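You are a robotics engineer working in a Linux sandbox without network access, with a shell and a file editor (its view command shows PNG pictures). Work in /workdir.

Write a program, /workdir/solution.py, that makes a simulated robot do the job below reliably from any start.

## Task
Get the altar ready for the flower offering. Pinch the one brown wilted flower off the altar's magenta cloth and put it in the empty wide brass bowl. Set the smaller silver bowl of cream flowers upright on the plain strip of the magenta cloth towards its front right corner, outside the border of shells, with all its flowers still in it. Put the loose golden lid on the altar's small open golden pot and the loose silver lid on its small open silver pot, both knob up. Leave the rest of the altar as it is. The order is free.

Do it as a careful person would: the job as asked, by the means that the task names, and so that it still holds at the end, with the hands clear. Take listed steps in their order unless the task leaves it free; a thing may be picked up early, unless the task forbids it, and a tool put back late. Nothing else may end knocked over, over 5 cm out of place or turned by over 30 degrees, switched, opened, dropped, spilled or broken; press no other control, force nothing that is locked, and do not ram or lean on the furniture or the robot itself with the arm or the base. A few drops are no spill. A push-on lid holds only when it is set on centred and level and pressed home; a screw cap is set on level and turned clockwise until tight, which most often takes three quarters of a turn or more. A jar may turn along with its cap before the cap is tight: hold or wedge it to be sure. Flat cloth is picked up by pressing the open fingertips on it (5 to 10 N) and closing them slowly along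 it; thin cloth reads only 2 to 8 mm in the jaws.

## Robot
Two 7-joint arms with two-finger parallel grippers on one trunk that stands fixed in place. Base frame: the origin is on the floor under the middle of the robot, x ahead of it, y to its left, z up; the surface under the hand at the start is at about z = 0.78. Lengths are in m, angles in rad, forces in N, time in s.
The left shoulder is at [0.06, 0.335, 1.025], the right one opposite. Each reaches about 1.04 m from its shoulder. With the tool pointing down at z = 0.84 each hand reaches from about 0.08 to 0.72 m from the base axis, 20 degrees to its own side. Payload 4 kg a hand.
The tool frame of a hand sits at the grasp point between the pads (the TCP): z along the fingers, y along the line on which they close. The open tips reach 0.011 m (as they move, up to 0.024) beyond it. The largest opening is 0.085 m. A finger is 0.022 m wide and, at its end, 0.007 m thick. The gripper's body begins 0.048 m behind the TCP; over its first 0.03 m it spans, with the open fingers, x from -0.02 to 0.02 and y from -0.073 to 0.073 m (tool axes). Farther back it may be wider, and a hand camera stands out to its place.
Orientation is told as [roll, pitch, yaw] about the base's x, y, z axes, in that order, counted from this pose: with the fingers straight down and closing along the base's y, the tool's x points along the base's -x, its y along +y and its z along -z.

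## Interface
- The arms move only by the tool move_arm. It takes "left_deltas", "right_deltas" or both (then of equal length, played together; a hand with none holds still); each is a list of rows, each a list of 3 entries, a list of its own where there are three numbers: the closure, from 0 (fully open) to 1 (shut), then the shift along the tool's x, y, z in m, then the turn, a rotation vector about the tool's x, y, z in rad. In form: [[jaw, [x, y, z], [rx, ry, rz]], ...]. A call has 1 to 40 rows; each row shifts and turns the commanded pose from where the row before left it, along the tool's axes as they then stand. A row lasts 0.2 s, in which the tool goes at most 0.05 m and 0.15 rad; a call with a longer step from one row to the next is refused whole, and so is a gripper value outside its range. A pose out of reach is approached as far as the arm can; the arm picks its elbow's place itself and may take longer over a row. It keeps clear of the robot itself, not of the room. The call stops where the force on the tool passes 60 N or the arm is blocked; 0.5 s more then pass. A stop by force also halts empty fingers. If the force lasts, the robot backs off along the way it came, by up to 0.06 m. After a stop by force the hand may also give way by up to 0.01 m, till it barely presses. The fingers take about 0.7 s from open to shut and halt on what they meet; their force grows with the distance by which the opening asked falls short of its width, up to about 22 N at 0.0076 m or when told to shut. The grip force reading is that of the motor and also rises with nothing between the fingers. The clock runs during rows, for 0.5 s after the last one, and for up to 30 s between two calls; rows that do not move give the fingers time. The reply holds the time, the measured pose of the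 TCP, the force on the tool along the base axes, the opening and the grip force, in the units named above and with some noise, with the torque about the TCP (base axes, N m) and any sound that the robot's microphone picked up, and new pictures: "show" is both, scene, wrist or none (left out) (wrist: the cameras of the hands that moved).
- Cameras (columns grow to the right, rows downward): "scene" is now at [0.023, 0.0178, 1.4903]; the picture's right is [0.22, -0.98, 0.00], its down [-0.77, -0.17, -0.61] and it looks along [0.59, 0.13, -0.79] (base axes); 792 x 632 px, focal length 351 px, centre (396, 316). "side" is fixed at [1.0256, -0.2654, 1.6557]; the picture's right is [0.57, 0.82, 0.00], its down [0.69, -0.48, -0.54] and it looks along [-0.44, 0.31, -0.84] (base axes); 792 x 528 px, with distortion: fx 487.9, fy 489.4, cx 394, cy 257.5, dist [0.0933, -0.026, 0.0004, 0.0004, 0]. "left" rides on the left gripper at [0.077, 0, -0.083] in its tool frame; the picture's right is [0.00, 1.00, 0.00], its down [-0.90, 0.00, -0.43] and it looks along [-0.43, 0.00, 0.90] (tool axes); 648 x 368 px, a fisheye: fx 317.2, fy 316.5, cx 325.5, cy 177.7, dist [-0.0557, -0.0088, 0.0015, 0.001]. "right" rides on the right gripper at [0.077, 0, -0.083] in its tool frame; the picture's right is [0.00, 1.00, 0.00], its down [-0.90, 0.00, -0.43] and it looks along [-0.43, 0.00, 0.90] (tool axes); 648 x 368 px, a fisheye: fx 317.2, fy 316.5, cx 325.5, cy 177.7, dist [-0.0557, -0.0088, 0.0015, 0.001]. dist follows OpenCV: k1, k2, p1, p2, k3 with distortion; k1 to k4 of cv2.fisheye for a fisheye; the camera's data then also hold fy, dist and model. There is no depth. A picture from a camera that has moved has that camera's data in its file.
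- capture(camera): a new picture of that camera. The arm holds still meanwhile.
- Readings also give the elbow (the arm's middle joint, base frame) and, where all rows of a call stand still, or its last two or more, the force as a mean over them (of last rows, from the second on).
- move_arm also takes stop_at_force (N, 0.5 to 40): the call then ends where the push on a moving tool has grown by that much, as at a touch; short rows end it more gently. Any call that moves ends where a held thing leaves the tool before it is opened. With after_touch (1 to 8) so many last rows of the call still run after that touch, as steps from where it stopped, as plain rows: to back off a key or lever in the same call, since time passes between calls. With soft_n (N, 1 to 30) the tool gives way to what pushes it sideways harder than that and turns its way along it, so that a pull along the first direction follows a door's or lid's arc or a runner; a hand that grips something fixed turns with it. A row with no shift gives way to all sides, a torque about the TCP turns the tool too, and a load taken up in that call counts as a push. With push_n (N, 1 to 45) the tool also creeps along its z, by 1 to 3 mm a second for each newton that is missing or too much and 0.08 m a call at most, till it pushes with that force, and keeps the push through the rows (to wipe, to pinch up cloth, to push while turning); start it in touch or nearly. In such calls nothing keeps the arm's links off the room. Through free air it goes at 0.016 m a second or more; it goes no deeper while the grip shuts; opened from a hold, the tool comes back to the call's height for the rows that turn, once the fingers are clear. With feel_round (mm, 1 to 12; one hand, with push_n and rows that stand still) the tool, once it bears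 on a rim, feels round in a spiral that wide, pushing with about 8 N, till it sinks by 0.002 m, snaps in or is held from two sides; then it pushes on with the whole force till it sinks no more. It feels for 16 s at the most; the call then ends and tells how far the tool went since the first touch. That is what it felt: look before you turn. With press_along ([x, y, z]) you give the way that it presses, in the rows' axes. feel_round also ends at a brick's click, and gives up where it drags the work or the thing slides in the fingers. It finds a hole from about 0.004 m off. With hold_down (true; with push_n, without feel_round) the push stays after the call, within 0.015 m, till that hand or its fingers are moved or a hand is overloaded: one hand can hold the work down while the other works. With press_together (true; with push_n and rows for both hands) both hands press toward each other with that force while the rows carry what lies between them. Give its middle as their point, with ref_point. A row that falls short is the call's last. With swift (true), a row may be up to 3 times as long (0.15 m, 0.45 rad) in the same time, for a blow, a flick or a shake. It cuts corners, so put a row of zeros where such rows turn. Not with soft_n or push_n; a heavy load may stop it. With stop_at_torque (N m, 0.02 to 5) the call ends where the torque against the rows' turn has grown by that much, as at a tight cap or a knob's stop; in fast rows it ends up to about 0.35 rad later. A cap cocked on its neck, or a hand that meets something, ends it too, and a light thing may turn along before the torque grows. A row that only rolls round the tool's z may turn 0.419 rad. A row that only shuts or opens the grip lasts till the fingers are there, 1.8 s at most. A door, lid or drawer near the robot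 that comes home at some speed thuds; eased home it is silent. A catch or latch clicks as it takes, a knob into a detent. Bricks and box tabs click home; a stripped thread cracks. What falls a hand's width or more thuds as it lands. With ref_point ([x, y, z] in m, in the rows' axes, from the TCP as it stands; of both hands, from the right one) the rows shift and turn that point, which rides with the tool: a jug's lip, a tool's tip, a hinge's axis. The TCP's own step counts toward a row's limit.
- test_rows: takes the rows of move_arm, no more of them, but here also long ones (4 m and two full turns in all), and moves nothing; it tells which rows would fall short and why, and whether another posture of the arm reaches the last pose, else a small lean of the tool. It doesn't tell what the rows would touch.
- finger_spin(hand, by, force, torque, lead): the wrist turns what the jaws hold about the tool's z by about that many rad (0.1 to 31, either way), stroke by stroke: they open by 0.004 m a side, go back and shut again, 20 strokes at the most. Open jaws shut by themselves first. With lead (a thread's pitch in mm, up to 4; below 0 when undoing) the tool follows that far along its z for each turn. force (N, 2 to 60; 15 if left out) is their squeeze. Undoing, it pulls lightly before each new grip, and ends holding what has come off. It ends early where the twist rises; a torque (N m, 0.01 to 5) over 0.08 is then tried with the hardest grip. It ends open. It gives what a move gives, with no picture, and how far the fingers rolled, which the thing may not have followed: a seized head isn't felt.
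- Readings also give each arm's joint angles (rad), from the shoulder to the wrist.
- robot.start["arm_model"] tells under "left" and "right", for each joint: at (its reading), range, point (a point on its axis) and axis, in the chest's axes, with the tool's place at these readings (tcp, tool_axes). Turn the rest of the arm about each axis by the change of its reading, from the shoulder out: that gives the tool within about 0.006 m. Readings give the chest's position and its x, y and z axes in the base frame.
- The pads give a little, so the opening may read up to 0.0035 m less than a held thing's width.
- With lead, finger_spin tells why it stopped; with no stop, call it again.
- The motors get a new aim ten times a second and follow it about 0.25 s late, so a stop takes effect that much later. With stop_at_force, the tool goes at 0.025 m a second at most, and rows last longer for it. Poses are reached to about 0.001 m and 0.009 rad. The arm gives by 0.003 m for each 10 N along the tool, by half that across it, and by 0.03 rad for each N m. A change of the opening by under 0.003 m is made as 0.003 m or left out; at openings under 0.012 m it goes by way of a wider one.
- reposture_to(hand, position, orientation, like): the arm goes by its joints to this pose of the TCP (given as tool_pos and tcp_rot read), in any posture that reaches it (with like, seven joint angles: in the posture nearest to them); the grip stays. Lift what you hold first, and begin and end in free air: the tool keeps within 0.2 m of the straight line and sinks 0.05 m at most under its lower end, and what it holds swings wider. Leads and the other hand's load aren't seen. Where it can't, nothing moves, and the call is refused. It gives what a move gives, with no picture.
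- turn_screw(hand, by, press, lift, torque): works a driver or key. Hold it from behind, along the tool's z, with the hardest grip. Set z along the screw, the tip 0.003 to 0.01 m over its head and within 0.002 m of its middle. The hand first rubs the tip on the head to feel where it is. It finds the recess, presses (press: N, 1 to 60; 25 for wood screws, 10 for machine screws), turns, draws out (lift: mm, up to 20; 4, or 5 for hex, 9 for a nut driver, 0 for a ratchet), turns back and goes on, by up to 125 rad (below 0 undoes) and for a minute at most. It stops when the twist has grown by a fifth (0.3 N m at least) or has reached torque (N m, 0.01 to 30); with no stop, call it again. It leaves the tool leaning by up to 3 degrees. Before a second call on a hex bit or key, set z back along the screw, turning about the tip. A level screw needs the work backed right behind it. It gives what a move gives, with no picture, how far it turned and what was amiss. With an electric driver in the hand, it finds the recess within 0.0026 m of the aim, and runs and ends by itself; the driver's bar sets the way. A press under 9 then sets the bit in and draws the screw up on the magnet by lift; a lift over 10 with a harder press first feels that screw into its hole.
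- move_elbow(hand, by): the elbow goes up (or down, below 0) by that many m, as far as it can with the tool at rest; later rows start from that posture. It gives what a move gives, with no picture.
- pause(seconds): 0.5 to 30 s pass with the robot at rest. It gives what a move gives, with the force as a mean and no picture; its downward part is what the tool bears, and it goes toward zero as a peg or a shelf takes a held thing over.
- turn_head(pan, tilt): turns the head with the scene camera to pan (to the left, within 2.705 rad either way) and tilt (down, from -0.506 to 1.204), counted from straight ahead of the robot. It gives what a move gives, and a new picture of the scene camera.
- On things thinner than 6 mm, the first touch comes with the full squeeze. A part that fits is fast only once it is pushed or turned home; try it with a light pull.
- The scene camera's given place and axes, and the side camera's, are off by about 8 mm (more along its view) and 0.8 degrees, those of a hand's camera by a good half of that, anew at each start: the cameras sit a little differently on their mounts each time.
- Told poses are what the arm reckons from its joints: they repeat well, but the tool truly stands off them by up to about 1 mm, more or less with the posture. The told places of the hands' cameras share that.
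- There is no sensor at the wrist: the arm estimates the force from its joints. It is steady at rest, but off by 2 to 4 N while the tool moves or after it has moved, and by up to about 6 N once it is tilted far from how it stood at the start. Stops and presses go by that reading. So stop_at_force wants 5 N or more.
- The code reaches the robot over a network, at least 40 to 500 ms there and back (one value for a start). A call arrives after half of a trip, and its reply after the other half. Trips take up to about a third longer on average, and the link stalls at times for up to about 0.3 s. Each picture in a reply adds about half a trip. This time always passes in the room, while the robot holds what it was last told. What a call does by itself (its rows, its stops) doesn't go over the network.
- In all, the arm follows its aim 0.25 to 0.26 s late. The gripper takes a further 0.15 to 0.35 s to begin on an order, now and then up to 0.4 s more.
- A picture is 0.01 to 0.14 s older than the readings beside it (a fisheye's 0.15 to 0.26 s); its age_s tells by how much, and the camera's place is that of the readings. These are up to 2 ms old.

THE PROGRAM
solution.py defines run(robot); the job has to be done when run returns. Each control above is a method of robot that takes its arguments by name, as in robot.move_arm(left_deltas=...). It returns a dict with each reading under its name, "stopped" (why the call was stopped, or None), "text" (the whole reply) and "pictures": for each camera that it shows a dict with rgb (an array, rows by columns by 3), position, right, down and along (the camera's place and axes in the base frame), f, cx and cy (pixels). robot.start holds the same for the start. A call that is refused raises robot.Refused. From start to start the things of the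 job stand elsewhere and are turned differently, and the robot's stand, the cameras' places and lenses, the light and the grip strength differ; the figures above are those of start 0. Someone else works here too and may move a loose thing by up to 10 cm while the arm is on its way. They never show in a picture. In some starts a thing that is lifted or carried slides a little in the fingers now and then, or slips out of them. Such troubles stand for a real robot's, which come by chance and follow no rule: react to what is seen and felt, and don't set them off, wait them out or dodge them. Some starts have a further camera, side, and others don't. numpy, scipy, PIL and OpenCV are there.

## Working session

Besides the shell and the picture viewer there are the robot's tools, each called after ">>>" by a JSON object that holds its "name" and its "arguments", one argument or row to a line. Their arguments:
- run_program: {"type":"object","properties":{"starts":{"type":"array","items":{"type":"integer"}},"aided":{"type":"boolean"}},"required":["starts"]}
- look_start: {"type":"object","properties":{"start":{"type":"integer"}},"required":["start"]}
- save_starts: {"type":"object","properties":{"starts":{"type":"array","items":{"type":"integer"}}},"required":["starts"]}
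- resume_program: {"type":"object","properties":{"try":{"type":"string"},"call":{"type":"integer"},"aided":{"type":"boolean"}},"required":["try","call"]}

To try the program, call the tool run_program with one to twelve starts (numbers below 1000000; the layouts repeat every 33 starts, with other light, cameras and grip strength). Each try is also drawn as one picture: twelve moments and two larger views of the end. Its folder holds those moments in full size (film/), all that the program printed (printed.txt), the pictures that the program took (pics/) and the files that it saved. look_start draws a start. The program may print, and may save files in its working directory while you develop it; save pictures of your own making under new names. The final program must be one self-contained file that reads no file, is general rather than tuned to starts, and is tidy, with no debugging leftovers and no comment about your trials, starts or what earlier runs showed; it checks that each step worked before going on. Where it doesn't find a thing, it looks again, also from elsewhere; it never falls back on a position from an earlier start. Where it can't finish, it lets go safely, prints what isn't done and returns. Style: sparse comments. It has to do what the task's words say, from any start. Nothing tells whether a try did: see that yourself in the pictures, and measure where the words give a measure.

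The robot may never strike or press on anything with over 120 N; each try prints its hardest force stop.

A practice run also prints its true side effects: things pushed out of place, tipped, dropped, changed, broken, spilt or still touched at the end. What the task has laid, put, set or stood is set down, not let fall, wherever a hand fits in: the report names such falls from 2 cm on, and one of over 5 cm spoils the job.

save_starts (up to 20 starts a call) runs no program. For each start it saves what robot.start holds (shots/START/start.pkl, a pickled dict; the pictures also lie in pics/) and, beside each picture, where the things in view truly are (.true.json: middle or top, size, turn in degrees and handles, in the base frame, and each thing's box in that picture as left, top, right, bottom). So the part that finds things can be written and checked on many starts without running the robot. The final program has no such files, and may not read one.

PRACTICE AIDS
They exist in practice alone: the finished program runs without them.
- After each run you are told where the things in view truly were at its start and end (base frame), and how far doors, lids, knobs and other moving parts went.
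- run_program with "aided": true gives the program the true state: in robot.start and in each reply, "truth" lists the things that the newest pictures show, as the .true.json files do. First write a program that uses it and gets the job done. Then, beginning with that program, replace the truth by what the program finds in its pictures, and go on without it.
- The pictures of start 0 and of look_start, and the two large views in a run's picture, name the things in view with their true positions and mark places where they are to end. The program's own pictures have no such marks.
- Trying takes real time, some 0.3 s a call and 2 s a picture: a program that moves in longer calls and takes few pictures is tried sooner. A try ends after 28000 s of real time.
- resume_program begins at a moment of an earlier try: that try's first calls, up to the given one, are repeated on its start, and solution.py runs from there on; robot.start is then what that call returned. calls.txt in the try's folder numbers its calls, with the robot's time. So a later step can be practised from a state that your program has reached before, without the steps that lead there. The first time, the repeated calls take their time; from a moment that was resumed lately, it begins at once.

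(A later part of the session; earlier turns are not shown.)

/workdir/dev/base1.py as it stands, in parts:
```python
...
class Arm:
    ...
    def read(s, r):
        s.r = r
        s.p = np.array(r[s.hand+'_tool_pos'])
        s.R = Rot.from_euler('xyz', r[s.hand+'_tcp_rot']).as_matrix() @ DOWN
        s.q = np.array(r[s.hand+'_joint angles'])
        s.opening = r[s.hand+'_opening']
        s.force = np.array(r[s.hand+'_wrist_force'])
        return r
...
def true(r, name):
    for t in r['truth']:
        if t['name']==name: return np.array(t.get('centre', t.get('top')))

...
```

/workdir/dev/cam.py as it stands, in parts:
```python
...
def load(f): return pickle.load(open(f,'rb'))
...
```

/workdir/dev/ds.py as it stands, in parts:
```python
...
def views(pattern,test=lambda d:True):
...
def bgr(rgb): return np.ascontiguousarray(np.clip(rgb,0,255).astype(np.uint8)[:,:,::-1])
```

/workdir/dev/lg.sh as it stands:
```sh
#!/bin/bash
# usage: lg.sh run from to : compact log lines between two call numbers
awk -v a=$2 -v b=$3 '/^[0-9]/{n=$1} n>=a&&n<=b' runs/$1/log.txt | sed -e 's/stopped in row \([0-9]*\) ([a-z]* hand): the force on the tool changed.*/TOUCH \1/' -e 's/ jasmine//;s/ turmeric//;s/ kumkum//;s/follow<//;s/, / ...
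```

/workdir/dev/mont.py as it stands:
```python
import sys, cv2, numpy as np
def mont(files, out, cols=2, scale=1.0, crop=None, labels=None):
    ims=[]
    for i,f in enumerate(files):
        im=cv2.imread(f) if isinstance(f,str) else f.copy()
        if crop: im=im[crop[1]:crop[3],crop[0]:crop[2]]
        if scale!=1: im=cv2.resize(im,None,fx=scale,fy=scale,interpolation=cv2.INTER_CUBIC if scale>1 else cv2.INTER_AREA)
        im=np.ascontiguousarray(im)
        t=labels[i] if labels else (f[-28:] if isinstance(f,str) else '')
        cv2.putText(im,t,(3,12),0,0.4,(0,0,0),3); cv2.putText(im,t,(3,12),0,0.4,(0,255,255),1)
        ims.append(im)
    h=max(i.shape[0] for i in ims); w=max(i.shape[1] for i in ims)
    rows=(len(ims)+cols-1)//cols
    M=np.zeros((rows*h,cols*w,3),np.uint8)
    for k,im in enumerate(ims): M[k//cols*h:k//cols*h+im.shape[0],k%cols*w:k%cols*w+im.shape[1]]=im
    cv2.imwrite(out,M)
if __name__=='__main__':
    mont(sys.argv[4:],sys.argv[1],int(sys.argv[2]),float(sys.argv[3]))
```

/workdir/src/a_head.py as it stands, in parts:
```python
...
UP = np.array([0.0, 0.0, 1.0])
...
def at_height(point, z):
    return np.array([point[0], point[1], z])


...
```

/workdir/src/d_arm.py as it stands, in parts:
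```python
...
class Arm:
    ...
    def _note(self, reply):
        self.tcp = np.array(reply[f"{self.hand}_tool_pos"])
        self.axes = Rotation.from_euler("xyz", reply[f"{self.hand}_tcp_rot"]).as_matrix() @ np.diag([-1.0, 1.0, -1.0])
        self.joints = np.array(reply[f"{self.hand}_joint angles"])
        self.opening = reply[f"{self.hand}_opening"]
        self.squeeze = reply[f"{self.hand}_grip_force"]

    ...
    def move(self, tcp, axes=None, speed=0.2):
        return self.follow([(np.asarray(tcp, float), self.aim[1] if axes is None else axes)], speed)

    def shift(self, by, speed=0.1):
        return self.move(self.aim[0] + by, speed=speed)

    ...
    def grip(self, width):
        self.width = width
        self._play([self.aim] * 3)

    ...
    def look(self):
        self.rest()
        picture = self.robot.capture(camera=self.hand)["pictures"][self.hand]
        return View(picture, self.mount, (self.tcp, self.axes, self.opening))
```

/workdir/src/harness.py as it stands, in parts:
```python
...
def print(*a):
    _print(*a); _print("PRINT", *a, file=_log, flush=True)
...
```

View /tmp/m.png

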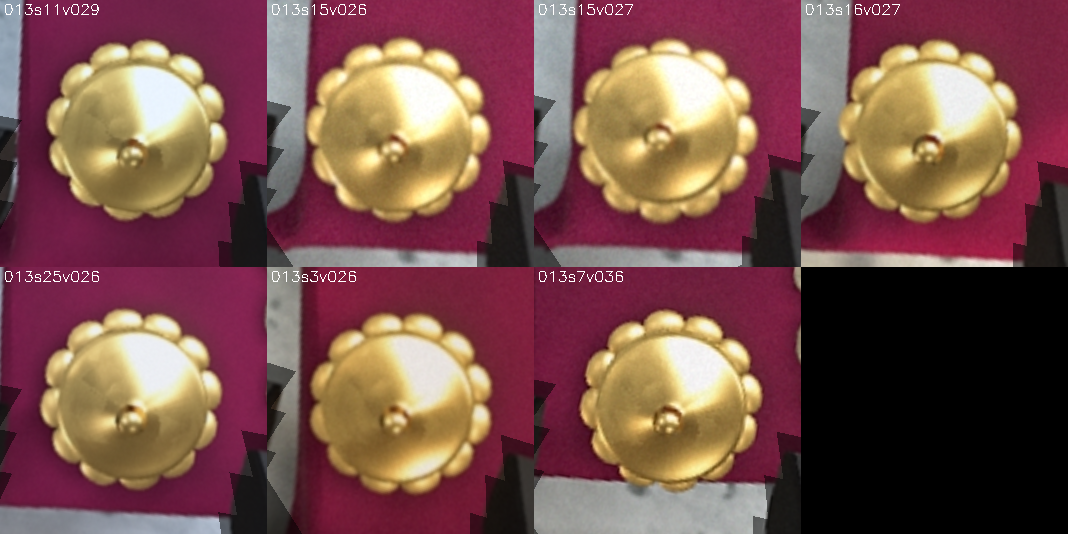

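```bash
cd /workdir && ls runs | tr '\n' ' '; for r in runs/013_* runs/010_* runs/008_*; do echo "== $r"; grep -n "pinch_flower" $r/log.txt | grep -v VIEW | sed -e 's/stopped in row \([0-9]*\) ([a-z]* hand): the force on the tool changed.*/TOUCH \1/; s/ q \[[^]]*\]//; s/, / /g' | grep -E "feel|grip|move<pinch" | tail -n +2| head -5 | cut -c1-150; done
```

```text
003_start0 004_start0 005_start0 006_start0 007_start0 008_start1 008_start16 009_start1 010_start11 010_start13 010_start15 010_start2 010_start25 010_start3 010_start4 010_start5 010_start7 010_start9 011_start3 012_start3 013_start11 013_start15 013_start16 013_start25 013_start3 013_start7 == runs/013_start11
39:32 63.4 feel<set_down<pinch_flower r 14 [0.7204 -0.1922 0.8792] w 0.0324 g 0.0 F [-0.3 -0.8 0.1] TOUCH 14
40:33 64.5 follow<move<pinch_flower r 3 [0.7202 -0.192 0.8815] w 0.0324 g 0.0 F [-1.3 -0.7 -1.8] 
41:34 65.9 grip<pinch_flower<clear_flower r 3 [0.7202 -0.192 0.8816] w 0.0236 g 0.0 F [-1.3 -0.6 -1.8] 
42:35 67.5 grip<pinch_flower<clear_flower r 3 [0.7202 -0.192 0.8816] w 0.02 g 0.6 F [-1.3 -0.6 -1.8] 
44:37 69.7 grip<pinch_flower<clear_flower r 3 [0.7202 -0.192 0.8816] w 0.0228 g 0.1 F [-1.3 -0.5 -1.8] 
== runs/013_start15
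39:32 67.9 feel<set_down<pinch_flower r 14 [0.7314 -0.2537 0.8785] w 0.0315 g 0.5 F [-1.4 1.1 7.0] 
41:33 69.2 follow<move<pinch_flower r 3 [0.7312 -0.2536 0.8807] w 0.0315 g 0.1 F [-0.3 1.7 -0.4] 
43:34 70.9 grip<pinch_flower<clear_flower r 3 [0.7312 -0.2535 0.8812] w 0.0234 g 0.0 F [-0.5 2.1 -0.7] 
44:35 72.7 grip<pinch_flower<clear_flower r 3 [0.7312 -0.2535 0.8812] w 0.0199 g 0.7 F [-0.5 2.0 -0.7] 
46:37 75.2 grip<pinch_flower<clear_flower r 3 [0.7312 -0.2535 0.8812] w 0.0227 g 0.0 F [-0.5 2.0 -0.6] 
== runs/013_start16
39:32 65.4 feel<set_down<pinch_flower r 14 [0.7692 -0.2451 0.8797] w 0.0323 g 0.6 F [0.2 -0.6 3.2] 
40:33 67.3 follow<move<pinch_flower r 3 [0.7689 -0.2451 0.8826] w 0.032 g 0.2 F [0.4 0.1 -1.1] 
41:34 68.9 grip<pinch_flower<clear_flower r 3 [0.7687 -0.2452 0.8817] w 0.024 g 0.0 F [0.7 -0.3 -1.8] 
42:35 70.5 grip<pinch_flower<clear_flower r 3 [0.7686 -0.2453 0.882] w 0.0195 g 1.3 F [0.4 0.2 -2.0] 
44:37 72.8 grip<pinch_flower<clear_flower r 3 [0.7687 -0.2453 0.882] w 0.0237 g 0.0 F [0.4 0.3 -2.0] 
== runs/013_start25
38:32 75.9 feel<set_down<pinch_flower r 14 [0.7203 -0.191 0.8786] w 0.0324 g 0.0 F [-1.5 -0.7 1.7] TOUCH 14
39:33 77.4 follow<move<pinch_flower r 3 [0.7202 -0.1911 0.881] w 0.0319 g 0.0 F [0.1 -0.2 -0.5] 
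40:34 79.1 grip<pinch_flower<clear_flower r 3 [0.7202 -0.1911 0.8809] w 0.0244 g 0.0 F [0.1 -0.5 -0.6] 
41:35 80.8 grip<pinch_flower<clear_flower r 3 [0.7201 -0.1911 0.8809] w 0.0196 g 1.0 F [0.3 -0.5 -0.6] 
43:37 83.7 grip<pinch_flower<clear_flower r 3 [0.7201 -0.1911 0.8809] w 0.0236 g 0.0 F [0.3 -0.4 -0.7] 
== runs/013_start3
39:32 70.8 feel<set_down<pinch_flower r 14 [0.7026 -0.3018 0.8792] w 0.0316 g 0.2 F [-1.6 0.2 0.3] TOUCH 14
40:33 72.2 follow<move<pinch_flower r 3 [0.7025 -0.3019 0.8813] w 0.0316 g 0.1 F [-0.8 0.3 -1.2] 
41:34 74.0 grip<pinch_flower<clear_flower r 3 [0.7025 -0.3019 0.8813] w 0.0235 g 0.1 F [-0.9 0.5 -1.4] 
42:35 75.6 grip<pinch_flower<clear_flower r 3 [0.7025 -0.3019 0.8813] w 0.02 g 1.1 F [-0.9 0.2 -1.4] 
43:37 78.2 grip<pinch_flower<clear_flower r 3 [0.7025 -0.3019 0.8813] w 0.0229 g 0.0 F [-1.0 0.3 -1.3] 
== runs/013_start7
37:32 66.0 feel<set_down<pinch_flower r 14 [0.7024 -0.2046 0.8787] w 0.0324 g 0.2 F [-0.6 0.2 5.9] 
38:33 67.3 follow<move<pinch_flower r 3 [0.7026 -0.2047 0.8825] w 0.0324 g 0.0 F [0.7 0.7 0.3] 
40:34 69.0 grip<pinch_flower<clear_flower r 3 [0.7027 -0.2047 0.8826] w 0.0235 g 0.1 F [0.5 0.7 0.3] 
41:35 70.7 grip<pinch_flower<clear_flower r 3 [0.7027 -0.2046 0.8828] w 0.0197 g 0.5 F [0.7 0.7 0.7] 
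43:37 73.3 grip<pinch_flower<clear_flower r 3 [0.7026 -0.2047 0.8827] w 0.0235 g 0.1 F [0.6 0.7 0.5] 
== runs/010_start11
== runs/010_start13
== runs/010_start15
== runs/010_start2
== runs/010_start25
== runs/010_start3
== runs/010_start4
== runs/010_start5
== runs/010_start7
== runs/010_start9
== runs/008_start1
== runs/008_start16
```

```bash
cd /workdir && python3 - <<'EOF'
import json,glob,collections
sz=collections.Counter(); rows=[]
for d in sorted(glob.glob('shots/*'),key=lambda s:int(s.split('/')[-1])):
    T={}
    for f in glob.glob(d+'/pics/*.true.json')+glob.glob(d+'/*.true.json'):
        j=json.load(open(f))
        for t in (j if isinstance(j,list) else j.get('things',j)): T[t['name']]=t
    t=T.get('wilted jasmine flower')
    g=lambda n:[round(x,2) for x in T[n]['centre'][:2]] if n in T else None
    print(d.split('/')[-1], t and t['size'], g('wilted jasmine flower'),'brass',g('brass offering bowl'),'fb',g('small flower bowl'),'gl',g('golden turmeric pot lid'),'sl',g('silver kumkum pot lid'),'gp',g('golden turmeric pot'),'sp',g('silver kumkum pot'))
print(t)
EOF
```

```text
0 [0.02, 0.02, 0.006] [0.72, -0.24] brass [0.52, -0.14] fb [0.62, -0.05] gl [0.57, 0.09] sl [0.42, 0.25] gp [0.76, 0.15] sp [0.86, 0.17]
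1 [0.02, 0.02, 0.006] [0.72, -0.24] brass [0.52, -0.14] fb [0.62, -0.05] gl [0.35, 0.08] sl [0.48, 0.33] gp [0.74, 0.17] sp [0.85, 0.15]
2 [0.02, 0.02, 0.006] [0.74, -0.29] brass [0.52, -0.18] fb [0.62, -0.1] gl [0.46, 0.11] sl [0.41, -0.02] gp [0.75, 0.11] sp [0.85, 0.1]
3 [0.02, 0.02, 0.006] [0.7, -0.3] brass [0.5, -0.19] fb [0.62, -0.1] gl [0.51, 0.11] sl [0.37, 0.16] gp [0.76, 0.12] sp [0.86, 0.12]
4 [0.02, 0.02, 0.006] [0.7, -0.3] brass [0.52, -0.18] fb [0.62, -0.1] gl [0.58, 0.07] sl [0.41, 0.14] gp [0.71, 0.11] sp [0.82, 0.12]
5 [0.02, 0.02, 0.006] [0.77, -0.24] brass [0.55, -0.13] fb [0.67, -0.05] gl [0.6, 0.2] sl [0.46, 0.34] gp [0.81, 0.16] sp [0.87, 0.15]
6 [0.02, 0.02, 0.006] [0.72, -0.24] brass [0.52, -0.14] fb [0.62, -0.05] gl [0.4, 0.16] sl [0.41, 0.33] gp [0.72, 0.17] sp [0.83, 0.16]
7 [0.02, 0.02, 0.006] [0.7, -0.2] brass [0.52, -0.09] fb [0.62, -0.0] gl [0.38, 0.13] sl [0.33, 0.33] gp [0.71, 0.2] sp [0.8, 0.21]
8 [0.02, 0.02, 0.006] [0.71, -0.24] brass [0.5, -0.12] fb [0.62, -0.05] gl [0.43, 0.09] sl [0.44, 0.17] gp [0.72, 0.17] sp [0.85, 0.15]
9 [0.02, 0.02, 0.006] [0.72, -0.18] brass [0.52, -0.09] fb [0.62, -0.0] gl [0.38, 0.24] sl [0.5, 0.32] gp [0.74, 0.21] sp [0.84, 0.22]
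10 [0.02, 0.02, 0.006] [0.72, -0.26] brass [0.52, -0.14] fb [0.62, -0.05] gl [0.36, 0.03] sl [0.4, 0.31] gp [0.75, 0.16] sp [0.82, 0.14]
11 [0.02, 0.02, 0.006] [0.72, -0.19] brass [0.52, -0.09] fb [0.62, -0.0] gl [0.48, 0.29] sl [0.36, 0.36] gp [0.74, 0.2] sp [0.83, 0.22]
12 [0.02, 0.02, 0.006] [0.71, -0.21] brass [0.52, -0.09] fb [0.62, -0.0] gl [0.35, 0.09] sl [0.41, 0.33] gp [0.76, 0.2] sp [0.84, 0.22]
13 [0.02, 0.02, 0.006] [0.73, -0.25] brass [0.5, -0.14] fb [0.62, -0.05] gl [0.5, 0.26] sl [0.42, 0.02] gp [0.71, 0.15] sp [0.84, 0.15]
14 [0.02, 0.02, 0.006] [0.7, -0.2] brass [0.5, -0.1] fb [0.62, -0.0] gl [0.38, 0.01] sl [0.36, 0.2] gp [0.76, 0.23] sp [0.85, 0.2]
15 [0.02, 0.02, 0.006] [0.73, -0.25] brass [0.52, -0.14] fb [0.62, -0.05] gl [0.4, -0.05] sl [0.42, 0.35] gp [0.73, 0.17] sp [1.0, 0.14]
16 [0.02, 0.02, 0.006] [0.77, -0.24] brass [0.56, -0.14] fb [0.67, -0.05] gl [0.64, 0.03] sl [0.51, 0.24] gp [0.78, 0.17] sp [1.05, 0.16]
17 [0.02, 0.02, 0.006] [0.72, -0.24] brass [0.52, -0.14] fb [0.62, -0.05] gl [0.39, 0.06] sl [0.5, 0.24] gp [0.78, 0.15] sp [0.85, 0.17]
18 [0.02, 0.02, 0.006] [0.72, -0.29] brass [0.52, -0.18] fb [0.62, -0.1] gl [0.45, 0.17] sl [0.54, 0.14] gp [0.78, 0.1] sp [0.87, 0.1]
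19 [0.02, 0.02, 0.006] [0.72, -0.26] brass [0.52, -0.14] fb [0.62, -0.05] gl [0.47, 0.17] sl [0.42, 0.23] gp [0.71, 0.17] sp [0.84, 0.16]
20 [0.02, 0.02, 0.006] [0.72, -0.25] brass [0.52, -0.14] fb [0.62, -0.05] gl [0.42, 0.04] sl [0.53, 0.19] gp [0.76, 0.15] sp [0.84, 0.16]
21 [0.02, 0.02, 0.006] [0.72, -0.19] brass [0.52, -0.09] fb [0.62, -0.0] gl [0.42, 0.05] sl [0.38, 0.29] gp [0.75, 0.22] sp [0.87, 0.2]
22 [0.02, 0.02, 0.006] [0.71, -0.24] brass [0.52, -0.14] fb [0.62, -0.05] gl [0.4, 0.06] sl [0.47, 0.27] gp [0.76, 0.15] sp [0.82, 0.15]
23 [0.02, 0.02, 0.006] [0.72, -0.19] brass [0.52, -0.09] fb [0.62, -0.0] gl [0.48, 0.23] sl [0.46, 0.34] gp [0.76, 0.21] sp [0.85, 0.2]
24 [0.02, 0.02, 0.006] [0.78, -0.25] brass [0.56, -0.14] fb [0.67, -0.05] gl [0.53, 0.22] sl [0.36, 0.1] gp [0.79, 0.15] sp [0.91, 0.15]
25 [0.02, 0.02, 0.006] [0.72, -0.19] brass [0.52, -0.09] fb [0.62, -0.0] gl [0.43, 0.06] sl [0.32, 0.2] gp [0.73, 0.2] sp [0.81, 0.21]
26 [0.02, 0.02, 0.006] [0.72, -0.24] brass [0.52, -0.14] fb [0.62, -0.05] gl [0.43, 0.08] sl [0.42, 0.26] gp [0.76, 0.15] sp [0.82, 0.15]
27 [0.02, 0.02, 0.006] [0.71, -0.25] brass [0.52, -0.14] fb [0.62, -0.05] gl [0.41, 0.12] sl [0.43, 0.03] gp [0.76, 0.15] sp [0.87, 0.17]
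28 [0.02, 0.02, 0.006] [0.71, -0.26] brass [0.52, -0.14] fb [0.62, -0.05] gl [0.4, 0.1] sl [0.54, 0.2] gp [0.7, 0.15] sp [0.82, 0.17]
29 [0.02, 0.02, 0.006] [0.7, -0.29] brass [0.52, -0.18] fb [0.62, -0.1] gl [0.57, -0.0] sl [0.43, -0.03] gp [0.71, 0.12] sp [0.85, 0.1]
30 [0.02, 0.02, 0.006] [0.73, -0.18] brass [0.52, -0.09] fb [0.62, -0.0] gl [0.56, 0.25] sl [0.41, 0.35] gp [0.73, 0.22] sp [0.82, 0.2]
31 [0.02, 0.02, 0.006] [0.72, -0.24] brass [0.52, -0.14] fb [0.62, -0.05] gl [0.4, 0.02] sl [0.34, 0.12] gp [0.76, 0.15] sp [0.85, 0.15]
32 [0.02, 0.02, 0.006] [0.72, -0.19] brass [0.5, -0.09] fb [0.62, -0.0] gl [0.41, 0.28] sl [0.37, 0.11] gp [0.75, 0.22] sp [0.85, 0.2]
33 [0.02, 0.02, 0.006] [0.72, -0.24] brass [0.52, -0.14] fb [0.62, -0.05] gl [0.57, 0.09] sl [0.42, 0.25] gp [0.76, 0.15] sp [0.86, 0.17]
34 [0.02, 0.02, 0.006] [0.72, -0.24] brass [0.52, -0.14] fb [0.62, -0.05] gl [0.35, 0.08] sl [0.48, 0.33] gp [0.74, 0.17] sp [0.85, 0.15]
35 [0.02, 0.02, 0.006] [0.74, -0.29] brass [0.52, -0.18] fb [0.62, -0.1] gl [0.46, 0.11] sl [0.41, -0.02] gp [0.75, 0.11] sp [0.85, 0.1]
66 [0.02, 0.02, 0.006] [0.72, -0.24] brass [0.52, -0.14] fb [0.62, -0.05] gl [0.57, 0.09] sl [0.42, 0.25] gp [0.76, 0.15] sp [0.86, 0.17]
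67 [0.02, 0.02, 0.006] [0.72, -0.24] brass [0.52, -0.14] fb [0.62, -0.05] gl [0.35, 0.08] sl [0.48, 0.33] gp [0.74, 0.17] sp [0.85, 0.15]
68 [0.02, 0.02, 0.006] [0.74, -0.29] brass [0.52, -0.18] fb [0.62, -0.1] gl [0.46, 0.11] sl [0.41, -0.02] gp [0.75, 0.11] sp [0.85, 0.1]
99 [0.02, 0.02, 0.006] [0.72, -0.24] brass [0.52, -0.14] fb [0.62, -0.05] gl [0.57, 0.09] sl [0.42, 0.25] gp [0.76, 0.15] sp [0.86, 0.17]
{'name': 'wilted jasmine flower', 'centre': [0.72, -0.241, 0.857], 'size': [0.02, 0.02, 0.006], 'yaw': -90.0, 'tilt': 0, 'foot_top_z': [0.855, 0.86], 'box': [119, 270, 129, 280]}
```

```bash
cd /workdir && for r in 011_start3 012_start3; do echo == $r; ls runs/$r; head -40 runs/$r/printed.txt | cut -c1-220; done; dev/lg.sh 013_start3 30 48; dev/lg.sh 013_start7 30 50
```

```text
== 011_start3
calls.txt
film
film.png
printed.txt
solution.py
start tcp [ 0.7032 -0.3002  0.8789] w 0.0316 g 0.0 Fz 1.6 fl [0.703, -0.302, 0.857] 0 [0.02, 0.02, 0.006]
lift 0.003 off 0.002 tcp [ 0.7016 -0.2997  0.8817] w 0.0316 g 0.2 Fz 0.6 fl [0.703, -0.302, 0.857] 0 [0.02, 0.02, 0.006]
  24 tcp [ 0.7015 -0.2997  0.8816] w 0.0235 g 0.1 Fz 0.4 fl [0.704, -0.301, 0.857] 1 [0.02, 0.02, 0.006]
  17.5 tcp [ 0.7015 -0.2997  0.8816] w 0.0177 g 0.1 Fz 0.5 fl [0.704, -0.3, 0.857] 0 [0.02, 0.02, 0.006]
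  up tcp [ 0.7013 -0.2995  0.9019] w 0.0177 g 0.1 Fz -1.2 fl [0.704, -0.3, 0.857] 0 [0.02, 0.02, 0.006]
  open tcp [ 0.7014 -0.2993  0.8819] w 0.0316 g 0.0 Fz 1.0 fl [0.704, -0.3, 0.857] 0 [0.02, 0.02, 0.006]
lift 0.0025 off -0.002 tcp [ 0.7031 -0.3025  0.8819] w 0.0316 g 0.0 Fz 0.4 fl [0.704, -0.3, 0.857] 0 [0.02, 0.02, 0.006]
  24 tcp [ 0.7031 -0.3025  0.8819] w 0.0235 g 0.1 Fz 0.3 fl [0.704, -0.3, 0.857] 0 [0.02, 0.02, 0.006]
  17.5 tcp [ 0.7031 -0.3025  0.8819] w 0.0177 g 0.1 Fz 0.4 fl [0.704, -0.302, 0.857] 0 [0.02, 0.02, 0.006]
  up tcp [ 0.7029 -0.3017  0.901 ] w 0.0177 g 0.0 Fz -1.7 fl [0.704, -0.302, 0.857] 0 [0.02, 0.02, 0.006]
  open tcp [ 0.7034 -0.3018  0.8813] w 0.0316 g 0.1 Fz 1.1 fl [0.704, -0.302, 0.857] 0 [0.02, 0.02, 0.006]
lift 0.002 off 0.002 tcp [ 0.7026 -0.3003  0.8809] w 0.0316 g 0.0 Fz -1.4 fl [0.704, -0.302, 0.857] 0 [0.02, 0.02, 0.006]
  24 tcp [ 0.7026 -0.3003  0.8809] w 0.0235 g 0.1 Fz -1.2 fl [0.704, -0.302, 0.857] 0 [0.02, 0.02, 0.006]
  17.5 tcp [ 0.7026 -0.3003  0.8809] w 0.0177 g 0.1 Fz -1.2 fl [0.705, -0.301, 0.857] 0 [0.02, 0.02, 0.006]
  up tcp [ 0.7034 -0.3001  0.9006] w 0.0177 g 0.1 Fz 0.0 fl [0.705, -0.301, 0.857] 0 [0.02, 0.02, 0.006]
  open tcp [ 0.7029 -0.2999  0.8809] w 0.0316 g 0.0 Fz 0.3 fl [0.705, -0.297, 0.857] 0 [0.02, 0.02, 0.006]
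lift 0.004 off -0.002 tcp [ 0.7032 -0.2992  0.8832] w 0.0316 g 0.0 Fz -0.3 fl [0.705, -0.297, 0.857] 0 [0.02, 0.02, 0.006]
  24 tcp [ 0.7032 -0.2992  0.8832] w 0.0235 g 0.1 Fz -0.4 fl [0.705, -0.297, 0.857] 0 [0.02, 0.02, 0.006]
  17.5 tcp [ 0.7032 -0.2992  0.8832] w 0.0177 g 0.1 Fz -0.4 fl [0.705, -0.298, 0.857] 0 [0.02, 0.02, 0.006]
  up tcp [ 0.7038 -0.2992  0.9027] w 0.0177 g 0.1 Fz -0.6 fl [0.705, -0.298, 0.857] 0 [0.02, 0.02, 0.006]
  open tcp [ 0.7035 -0.2991  0.8828] w 0.0316 g 0.1 Fz 0.4 fl [0.705, -0.298, 0.857] 0 [0.02, 0.02, 0.006]
lift 0.005 off 0.002 tcp [ 0.7035 -0.2964  0.8843] w 0.0316 g 0.0 Fz -0.3 fl [0.705, -0.298, 0.857] 0 [0.02, 0.02, 0.006]
  24 tcp [ 0.7035 -0.2964  0.8843] w 0.0235 g 0.0 Fz -0.3 fl [0.705, -0.298, 0.857] 0 [0.02, 0.02, 0.006]
  17.5 tcp [ 0.7035 -0.2964  0.8843] w 0.0177 g 0.1 Fz -0.3 fl [0.705, -0.298, 0.857] 0 [0.02, 0.02, 0.006]
  up tcp [ 0.7036 -0.2961  0.9038] w 0.0177 g 0.1 Fz -1.1 fl [0.705, -0.298, 0.857] 0 [0.02, 0.02, 0.006]
  open tcp [ 0.7033 -0.296   0.8835] w 0.0316 g 0.1 Fz 0.5 fl [0.705, -0.299, 0.858] 9 [0.02, 0.02, 0.006]
== 012_start3
calls.txt
film
film.png
printed.txt
solution.py
start w 0.0316 g 0.0 fl 0.857 0 |
0.021 w 0.0203 g 0.1 fl 0.857 0 |  up w 0.0203 g 0.2 fl 0.857 0 |
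0.0205 w 0.0209 g 0.1 fl 0.857 0 |  up w 0.0209 g 0.3 fl 0.857 0 |
0.02 w 0.02 g 0.4 fl 0.857 0 |  up w 0.02 g 0.0 fl 0.868 0 |
0.0197 w 0.02 g 0.2 fl 0.859 8 |  up w 0.02 g 0.5 fl 0.869 8 |
0.0194 w 0.0197 g 2.0 fl 0.857 0 |  up w 0.0197 g 1.3 fl 0.868 0 |
0.0191 w 0.0197 g 1.3 fl 0.857 1 |  up w 0.0197 g 1.0 fl 0.868 1 |
0.0188 w 0.0197 g 1.8 fl 0.857 1 |  up w 0.0197 g 2.0 fl 0.868 1 |
0.0185 w 0.0197 g 3.0 fl 0.858 2 |  up w 0.0197 g 3.1 fl 0.867 2 |
0.0182 w 0.0191 g 3.8 fl 0.857 1 |  up w 0.0191 g 3.3 fl 0.867 1 |
0.0179 w 0.0191 g 3.3 fl 0.857 1 |  up w 0.0191 g 4.1 fl 0.867 1 |
0.0176 w 0.018 g 0.1 fl 0.858 1 |  up w 0.018 g 0.1 fl 0.858 1 |
30 65.2 move<set_down r 3 [0.7033 -0.3019 0.9089] w 0.0316 g 0.0 F [-1.0 0.8 -0.7] 
31 67.1 feel<set_down<pinch_flower r 6 [0.7031 -0.3022 0.8867] w 0.0316 g 0.0 F [-0.2 0.0 -0.2] 
32 70.8 feel<set_down<pinch_flower r 14 [0.7026 -0.3018 0.8792] w 0.0316 g 0.2 F [-1.6 0.2 0.3] TOUCH 14
33 72.2 move<pinch_flower r 3 [0.7025 -0.3019 0.8813] w 0.0316 g 0.1 F [-0.8 0.3 -1.2] 
34 74.0 grip<pinch_flower<clear_flower r 3 [0.7025 -0.3019 0.8813] w 0.0235 g 0.1 F [-0.9 0.5 -1.4] 
35 75.6 grip<pinch_flower<clear_flower r 3 [0.7025 -0.3019 0.8813] w 0.02 g 1.1 F [-0.9 0.2 -1.4] 
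37 78.2 grip<pinch_flower<clear_flower r 3 [0.7025 -0.3019 0.8813] w 0.0229 g 0.0 F [-1.0 0.3 -1.3] 
38 80.4 grip<pinch_flower<clear_flower r 3 [0.7025 -0.3019 0.8813] w 0.0183 g 0.1 F [-0.9 0.3 -1.4] stopped in row 3 (right hand): the held thing left the tool; the commanded pose is now the measured one
      T wilted flower [0.703 -0.302 0.857] 0 [0.855 0.86]
40 83.2 grip<pinch_flower<clear_flower r 3 [0.7025 -0.3019 0.8813] w 0.0223 g 0.0 F [-0.9 0.3 -1.3] 
41 84.8 grip<pinch_flower<clear_flower r 3 [0.7025 -0.3019 0.8813] w 0.0183 g 0.0 F [-0.9 0.4 -1.4] 
43 87.4 grip<pinch_flower<clear_flower r 3 [0.7025 -0.3019 0.8813] w 0.0223 g 0.1 F [-0.9 0.5 -1.3] 
44 89.2 grip<pinch_flower<clear_flower r 3 [0.7025 -0.3019 0.8813] w 0.0177 g 0.3 F [-0.9 0.4 -1.2] 
46 92.0 grip<pinch_flower<clear_flower r 3 [0.7025 -0.3019 0.8813] w 0.0215 g 0.1 F [-0.8 0.2 -1.4] 
47 93.8 grip<pinch_flower<clear_flower r 3 [0.7025 -0.3019 0.8813] w 0.0177 g 0.0 F [-0.8 0.3 -1.2] 
30 60.6 move<set_down r 3 [0.7023 -0.2051 0.9086] w 0.0324 g 0.1 F [0.1 0.5 1.5] 
31 62.5 feel<set_down<pinch_flower r 6 [0.7017 -0.2053 0.8882] w 0.0324 g 0.0 F [0.8 -0.4 1.8] 
32 66.0 feel<set_down<pinch_flower r 14 [0.7024 -0.2046 0.8787] w 0.0324 g 0.2 F [-0.6 0.2 5.9] 
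33 67.3 move<pinch_flower r 3 [0.7026 -0.2047 0.8825] w 0.0324 g 0.0 F [0.7 0.7 0.3] 
      T wilted flower [0.702 -0.205 0.858] 1 [0.855 0.86]
34 69.0 grip<pinch_flower<clear_flower r 3 [0.7027 -0.2047 0.8826] w 0.0235 g 0.1 F [0.5 0.7 0.3] 
35 70.7 grip<pinch_flower<clear_flower r 3 [0.7027 -0.2046 0.8828] w 0.0197 g 0.5 F [0.7 0.7 0.7] 
      T wilted flower [0.702 -0.205 0.859] 11 [0.854 0.864]
37 73.3 grip<pinch_flower<clear_flower r 3 [0.7026 -0.2047 0.8827] w 0.0235 g 0.1 F [0.6 0.7 0.5] 
      T wilted flower [0.703 -0.206 0.857] 1 [0.855 0.86]
38 74.8 grip<pinch_flower<clear_flower r 3 [0.7028 -0.2047 0.883] w 0.0187 g 0.3 F [0.0 1.4 1.2] 
      T wilted flower [0.702 -0.205 0.859] 11 [0.853 0.864]
40 77.5 grip<pinch_flower<clear_flower r 3 [0.7027 -0.2047 0.8821] w 0.0228 g 0.1 F [0.6 0.9 0.8] 
      T wilted flower [0.702 -0.206 0.858] 1 [0.855 0.86]
41 79.2 grip<pinch_flower<clear_flower r 3 [0.7027 -0.2045 0.883] w 0.0187 g 0.2 F [1.0 0.8 2.1] 
      T wilted flower [0.702 -0.205 0.859] 14 [0.853 0.865]
43 81.6 grip<pinch_flower<clear_flower r 3 [0.7025 -0.2047 0.8818] w 0.0228 g 0.1 F [0.6 1.3 0.6] 
      T wilted flower [0.7 -0.201 0.865] 91 [0.854 0.875]
44 83.1 grip<pinch_flower<clear_flower r 3 [0.7026 -0.2047 0.882] w 0.0175 g 0.0 F [0.8 1.4 0.8] 
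46 85.8 grip<pinch_flower<clear_flower r 3 [0.7026 -0.2047 0.882] w 0.0216 g 0.1 F [0.7 1.4 0.9] 
47 87.4 grip<pinch_flower<clear_flower r 3 [0.7026 -0.2047 0.882] w 0.0168 g 0.1 F [0.9 1.4 0.9] 
49 90.1 grip<pinch_flower<clear_flower r 3 [0.7026 -0.2047 0.882] w 0.0209 g 0.0 F [0.7 1.4 0.7] 
50 91.8 grip<pinch_flower<clear_flower r 3 [0.7026 -0.2047 0.882] w 0.0168 g 0.0 F [0.6 1.4 0.7] 
```

```bash
cd /workdir && tail -22 runs/012_start3/solution.py; tail -5 runs/012_start3/printed.txt; for r in 013_start11 013_start15 013_start16 013_start25; do echo == $r; dev/lg.sh $r 35 52 | cut -c1-130 | grep -v VIEW | head -16; done
```

```text
    def look(self):
        self._note(self.robot.pause(seconds=0.5))
        picture = self.robot.capture(camera=self.hand)["pictures"][self.hand]
        return View(picture, self.mount, (self.tcp, self.axes, self.opening))


def run(robot):
    arm = Arm(robot,'right'); arm.width=0.032
    def T(tag):
        r = robot.pause(seconds=0.5); arm._note(r)
        d = {t['name']:t for t in r['truth']}
        l = d['wilted jasmine flower']
        if tag: print(tag,'w',arm.opening,'g',r['right_grip_force'],'fl',l['centre'][2],l['tilt'],end=' |')
        return np.array(l['centre'])
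    l=T('start'); z0=arm.tcp[2]
    arm.move(at_height(l,z0+0.0025),speed=0.03)
    for w in (.021,.0205,.020,.0197,.0194,.0191,.0188,.0185,.0182,.0179,.0176):
        arm.grip(0.024)
        arm.grip(w); T(f'\n{w}')
        arm.shift(0.01*UP); T('  up')
        arm.shift(-0.01*UP,0.03)
0.0188 w 0.0197 g 1.8 fl 0.857 1 |  up w 0.0197 g 2.0 fl 0.868 1 |
0.0185 w 0.0197 g 3.0 fl 0.858 2 |  up w 0.0197 g 3.1 fl 0.867 2 |
0.0182 w 0.0191 g 3.8 fl 0.857 1 |  up w 0.0191 g 3.3 fl 0.867 1 |
0.0179 w 0.0191 g 3.3 fl 0.857 1 |  up w 0.0191 g 4.1 fl 0.867 1 |
0.0176 w 0.018 g 0.1 fl 0.858 1 |  up w 0.018 g 0.1 fl 0.858 1 |== 013_start11
35 67.5 grip<pinch_flower<clear_flower r 3 [0.7202 -0.192 0.8816] w 0.02 g 0.6 F [-1.3 -0.6 -1.8] 
      T wilted flower [0.721 -0.191 0.857] 0 [0.855 0.86]
37 69.7 grip<pinch_flower<clear_flower r 3 [0.7202 -0.192 0.8816] w 0.0228 g 0.1 F [-1.3 -0.5 -1.8] 
38 71.3 grip<pinch_flower<clear_flower r 3 [0.7202 -0.192 0.8816] w 0.0196 g 1.8 F [-1.2 -0.5 -1.8] 
40 79.2 travel<close_in r 30 [0.4938 -0.0974 0.8664] w 0.0196 g 1.7 F [-1.3 0.7 -1.2] 
      T wilted flower [0.497 -0.095 0.843] 5 [0.839 0.847]
     S brass bowl 0.99 [ 0.5151 -0.0866  0.78  ] err [ 0.1 -1.6]
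43 82.0 lay_flower<clear_flower r 5 [0.5127 -0.0882 0.8328] w 0.0196 g 1.6 F [-0.4 1.1 -1.6] 
      T wilted flower [0.516 -0.086 0.809] 6 [0.805 0.813]
44 83.8 feel<lay_flower<clear_flower r 6 [0.5125 -0.0882 0.8133] w 0.0196 g 1.1 F [-0.1 1.8 -1.8] 
      T wilted flower [0.516 -0.086 0.789] 6 [0.785 0.793]
45 85.2 grip<release<lay_flower r 3 [0.5123 -0.0883 0.8133] w 0.0304 g 0.0 F [-0.2 1.7 -1.7] 
      T wilted flower [0.516 -0.087 0.787] 0 [0.784 0.79]
46 86.9 move<shift r 6 [0.5124 -0.0883 0.8842] w 0.0304 g 0.0 F [0.4 0.6 0.2] 
     S brass bowl 0.97 [ 0.5151 -0.0862  0.78  ] err [ 0.1 -1.2]
49 90.2 travel<close_in r 6 [0.6125 -0.0034 0.8609] w 0.0852 g 0.1 F [1.3 1.8 -2.4] 
== 013_start15
35 72.7 grip<pinch_flower<clear_flower r 3 [0.7312 -0.2535 0.8812] w 0.0199 g 0.7 F [-0.5 2.0 -0.7] 
      T wilted flower [0.731 -0.253 0.857] 0 [0.855 0.86]
37 75.2 grip<pinch_flower<clear_flower r 3 [0.7312 -0.2535 0.8812] w 0.0227 g 0.0 F [-0.5 2.0 -0.6] 
38 76.9 grip<pinch_flower<clear_flower r 3 [0.7312 -0.2535 0.8812] w 0.0196 g 2.2 F [-0.4 1.9 -0.6] 
40 85.4 travel<close_in r 31 [0.4946 -0.1464 0.8661] w 0.0196 g 1.3 F [0.2 2.7 0.6] 
      T wilted flower [0.497 -0.145 0.842] 6 [0.838 0.846]
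      T wilted flower [0.497 -0.144 0.842] 6 [0.838 0.846]
     S brass bowl 0.99 [ 0.5153 -0.1358  0.78  ] err [ 0.3 -0.8]
43 88.8 lay_flower<clear_flower r 5 [0.5122 -0.1368 0.8333] w 0.0196 g 1.9 F [0.4 2.2 3.3] 
      T wilted flower [0.514 -0.135 0.809] 6 [0.805 0.813]
44 90.7 feel<lay_flower<clear_flower r 6 [0.5115 -0.1364 0.8129] w 0.0196 g 2.0 F [0.3 0.9 2.1] 
      T wilted flower [0.514 -0.135 0.789] 6 [0.785 0.793]
45 92.4 grip<release<lay_flower r 3 [0.5117 -0.1365 0.8134] w 0.0304 g 0.0 F [0.4 0.9 2.1] 
      T wilted flower [0.514 -0.135 0.787] 0 [0.784 0.79]
46 94.3 move<shift r 6 [0.5119 -0.137 0.8837] w 0.0304 g 0.0 F [0.1 2.0 -1.1] 
     S brass bowl 0.98 [ 0.515 -0.136  0.78 ] err [ 0. -1.]
== 013_start16
35 70.5 grip<pinch_flower<clear_flower r 3 [0.7686 -0.2453 0.882] w 0.0195 g 1.3 F [0.4 0.2 -2.0] 
      T wilted flower [0.771 -0.241 0.857] 0 [0.854 0.86]
37 72.8 grip<pinch_flower<clear_flower r 3 [0.7687 -0.2453 0.882] w 0.0237 g 0.0 F [0.4 0.3 -2.0] 
      T wilted flower [0.771 -0.241 0.857] 0 [0.855 0.86]
38 74.1 grip<pinch_flower<clear_flower r 3 [0.7687 -0.2453 0.882] w 0.0195 g 2.3 F [0.4 0.2 -2.0] 
40 82.1 travel<close_in r 30 [0.543 -0.1445 0.8672] w 0.0195 g 1.9 F [0.2 0.3 0.7] 
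      T wilted flower [0.546 -0.143 0.842] 3 [0.839 0.846]
      T wilted flower [0.546 -0.143 0.842] 3 [0.838 0.845]
     S brass bowl 0.99 [ 0.5651 -0.1356  0.78  ] err [ 0.1 -0.6]
43 85.0 lay_flower<clear_flower r 5 [0.5617 -0.1371 0.8328] w 0.0195 g 2.0 F [-0.2 -0.6 -0.8] 
      T wilted flower [0.565 -0.136 0.808] 3 [0.805 0.812]
44 86.8 feel<lay_flower<clear_flower r 6 [0.5617 -0.1377 0.8135] w 0.0195 g 2.3 F [0.4 -0.2 0.3] 
      T wilted flower [0.565 -0.137 0.789] 3 [0.785 0.792]
45 88.3 grip<release<lay_flower r 3 [0.5617 -0.1377 0.8136] w 0.0301 g 0.1 F [0.3 -0.1 0.5] 
      T wilted flower [0.565 -0.137 0.787] 0 [0.784 0.79]
46 90.1 move<shift r 6 [0.5616 -0.1371 0.8837] w 0.0301 g 0.2 F [-0.6 -0.5 -1.2] 
== 013_start25
35 80.8 grip<pinch_flower<clear_flower r 3 [0.7201 -0.1911 0.8809] w 0.0196 g 1.0 F [0.3 -0.5 -0.6] 
      T wilted flower [0.721 -0.191 0.857] 0 [0.855 0.86]
37 83.7 grip<pinch_flower<clear_flower r 3 [0.7201 -0.1911 0.8809] w 0.0236 g 0.0 F [0.3 -0.4 -0.7] 
38 85.4 grip<pinch_flower<clear_flower r 3 [0.7201 -0.1911 0.8809] w 0.0192 g 2.8 F [0.1 -0.5 -0.8] 
40 95.8 travel<close_in r 39 [0.4938 -0.0977 0.8667] w 0.0192 g 2.2 F [-0.6 1.0 -0.1] 
      T wilted flower [0.497 -0.096 0.843] 6 [0.839 0.847]
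      T wilted flower [0.496 -0.096 0.843] 6 [0.839 0.847]
     S brass bowl 0.96 [ 0.5148 -0.0859  0.78  ] err [-0.2 -0.9]
43 100.0 lay_flower<clear_flower r 5 [0.5112 -0.0882 0.8337] w 0.0192 g 2.4 F [-0.4 -0.5 0.3] 
      T wilted flower [0.514 -0.087 0.81] 6 [0.806 0.814]
44 102.0 feel<lay_flower<clear_flower r 6 [0.5114 -0.088 0.8132] w 0.0192 g 2.8 F [-1.0 -1.0 0.2] 
      T wilted flower [0.514 -0.087 0.79] 6 [0.786 0.794]
45 103.9 grip<release<lay_flower r 3 [0.5116 -0.0881 0.8136] w 0.03 g 0.0 F [-1.0 -0.9 0.3] 
      T wilted flower [0.514 -0.087 0.787] 0 [0.784 0.79]
46 106.0 move<shift r 6 [0.5115 -0.0878 0.884] w 0.03 g 0.0 F [-0.6 -1.2 -1.3] 
     S brass bowl 0.82 [ 0.5148 -0.0857  0.78  ] err [-0.2 -0.7]
```

```bash
cd /workdir && cat > /tmp/f1.py <<'EOF'
exec(open('/workdir/dev/ds.py').read())
ims=[];labs=[]
for v in views('013_start11 013_start16 013_start25 010_start2 010_start9 010_start5', lambda d:'lay_flower' in d['where'] or 'clear_flower' in d['where']):
    ims.append(bgr(v.rgb)[30:368,150:500]); labs.append(v.tag+' '+d['where'][0] if 0 else v.tag)
print(len(ims))
mont(ims[:20],'/tmp/m.png',5,0.8,labels=labs)
EOF
python3 /tmp/f1.py
```

```text
18
```

View /tmp/m.png

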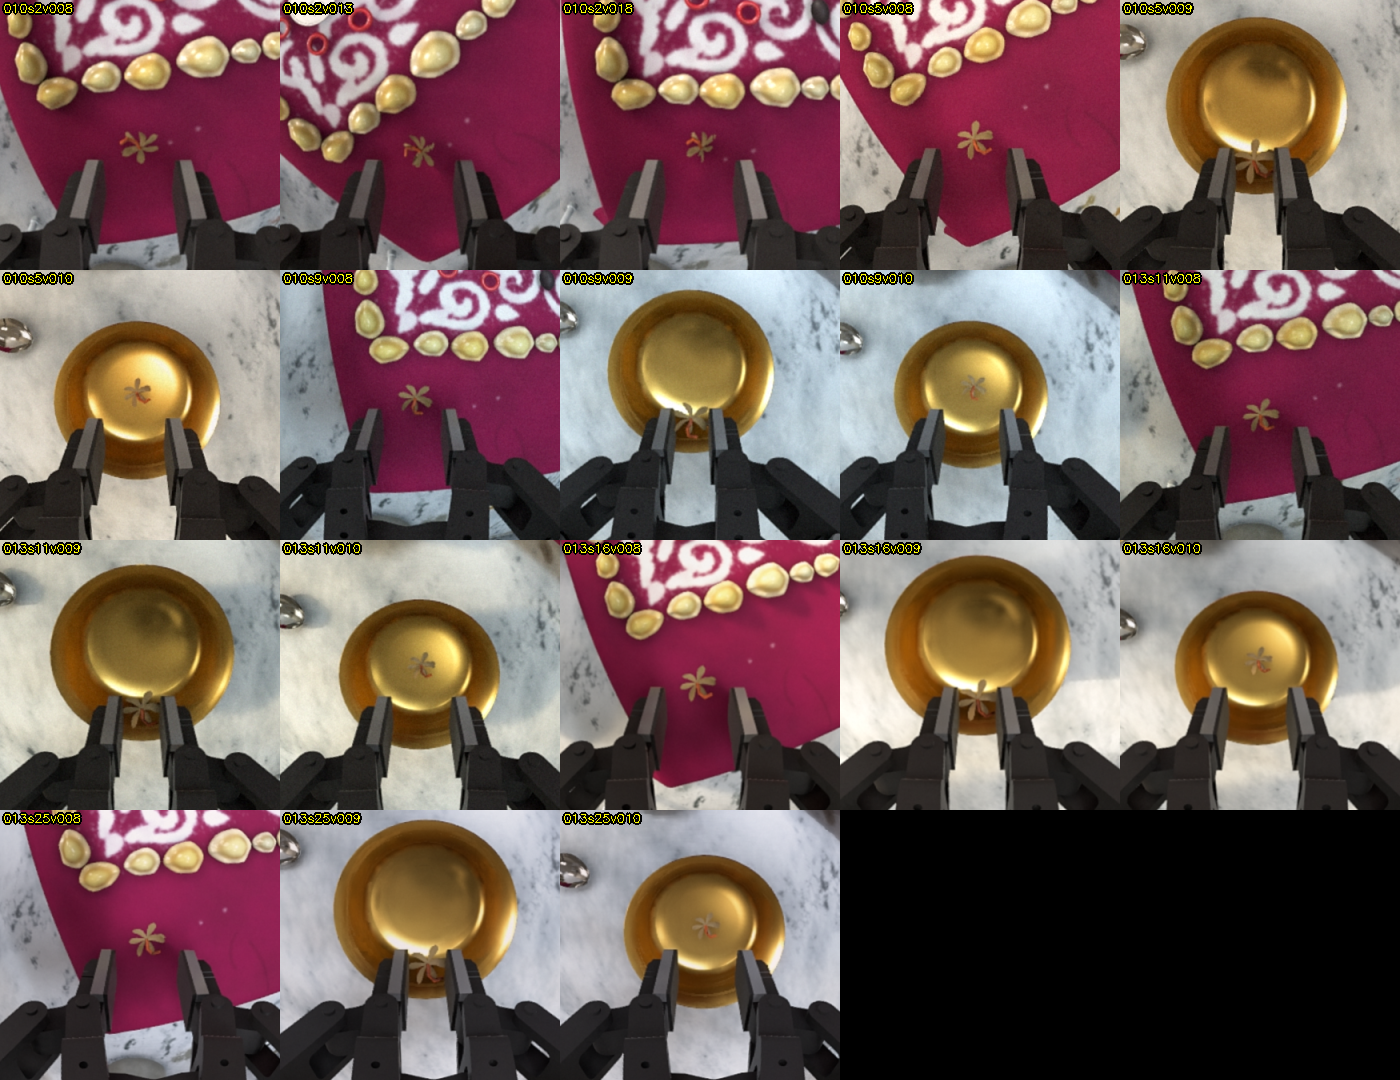

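```bash
cd /workdir && cat > /tmp/exp.py <<'EOF'

def run(robot):
    import pickle
    rng=np.random.default_rng(1)
    arm = Arm(robot,'right'); arm.width=0.032
    def T():
        r = robot.pause(seconds=0.5); arm._note(r)
        l = {t['name']:t for t in r['truth']}['wilted jasmine flower']
        return np.array(l['centre']), l['tilt']
    def settle(p):
        out=[]
        for _ in range(4):
            if abs(arm.tcp[2]-p[2])<0.0004 and out: break
            arm.move(p if not out else arm.aim[0]+(p[2]-arm.tcp[2])*UP,speed=0.03); out.append(round((arm.tcp[2]-p[2])*1000,1))
        return out
    l,_=T(); z=arm.tcp[2]+0.0015; base=at_height(arm.tcp,z)
    print('settle',settle(base))
    for w in (.0195,.0192,.0189,.0186,.0183):
        print('\nW',w,end=': ')
        for i in range(24):
            arm.grip(w+(.0034,.0045,.012)[i%3])
            if i%4==0: s=settle(base+arm.axes[:,1]*rng.uniform(-.0012,.0012)); print('s',*s,end=' ')
            arm.grip(w); g=arm.squeeze; l,t=T()
            print(f'{(g+arm.squeeze)/2:.1f}'+(f'/t{t}' if t>3 else ''),end=' ')
            if w<.019 and g+arm.squeeze<0.6: print('BROKE',i,arm.opening); return
        arm.shift(0.02*UP); l,t=T(); print('lift',l[2],arm.opening,arm.squeeze,end=' ')
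        if l[2]<0.865: return
        aim=arm.aim; v=arm.look(); arm.aim=aim
        pickle.dump(dict(picture=v.picture,tool=v.tool,l=l),open(f'h{w}.pkl','wb'))
        arm.shift(-0.02*UP,0.03)
EOF
cat src/a_head.py src/b_view.py src/d_arm.py /tmp/exp.py > solution.py && python3 -c "import solution"
```

```text
(no output)
```

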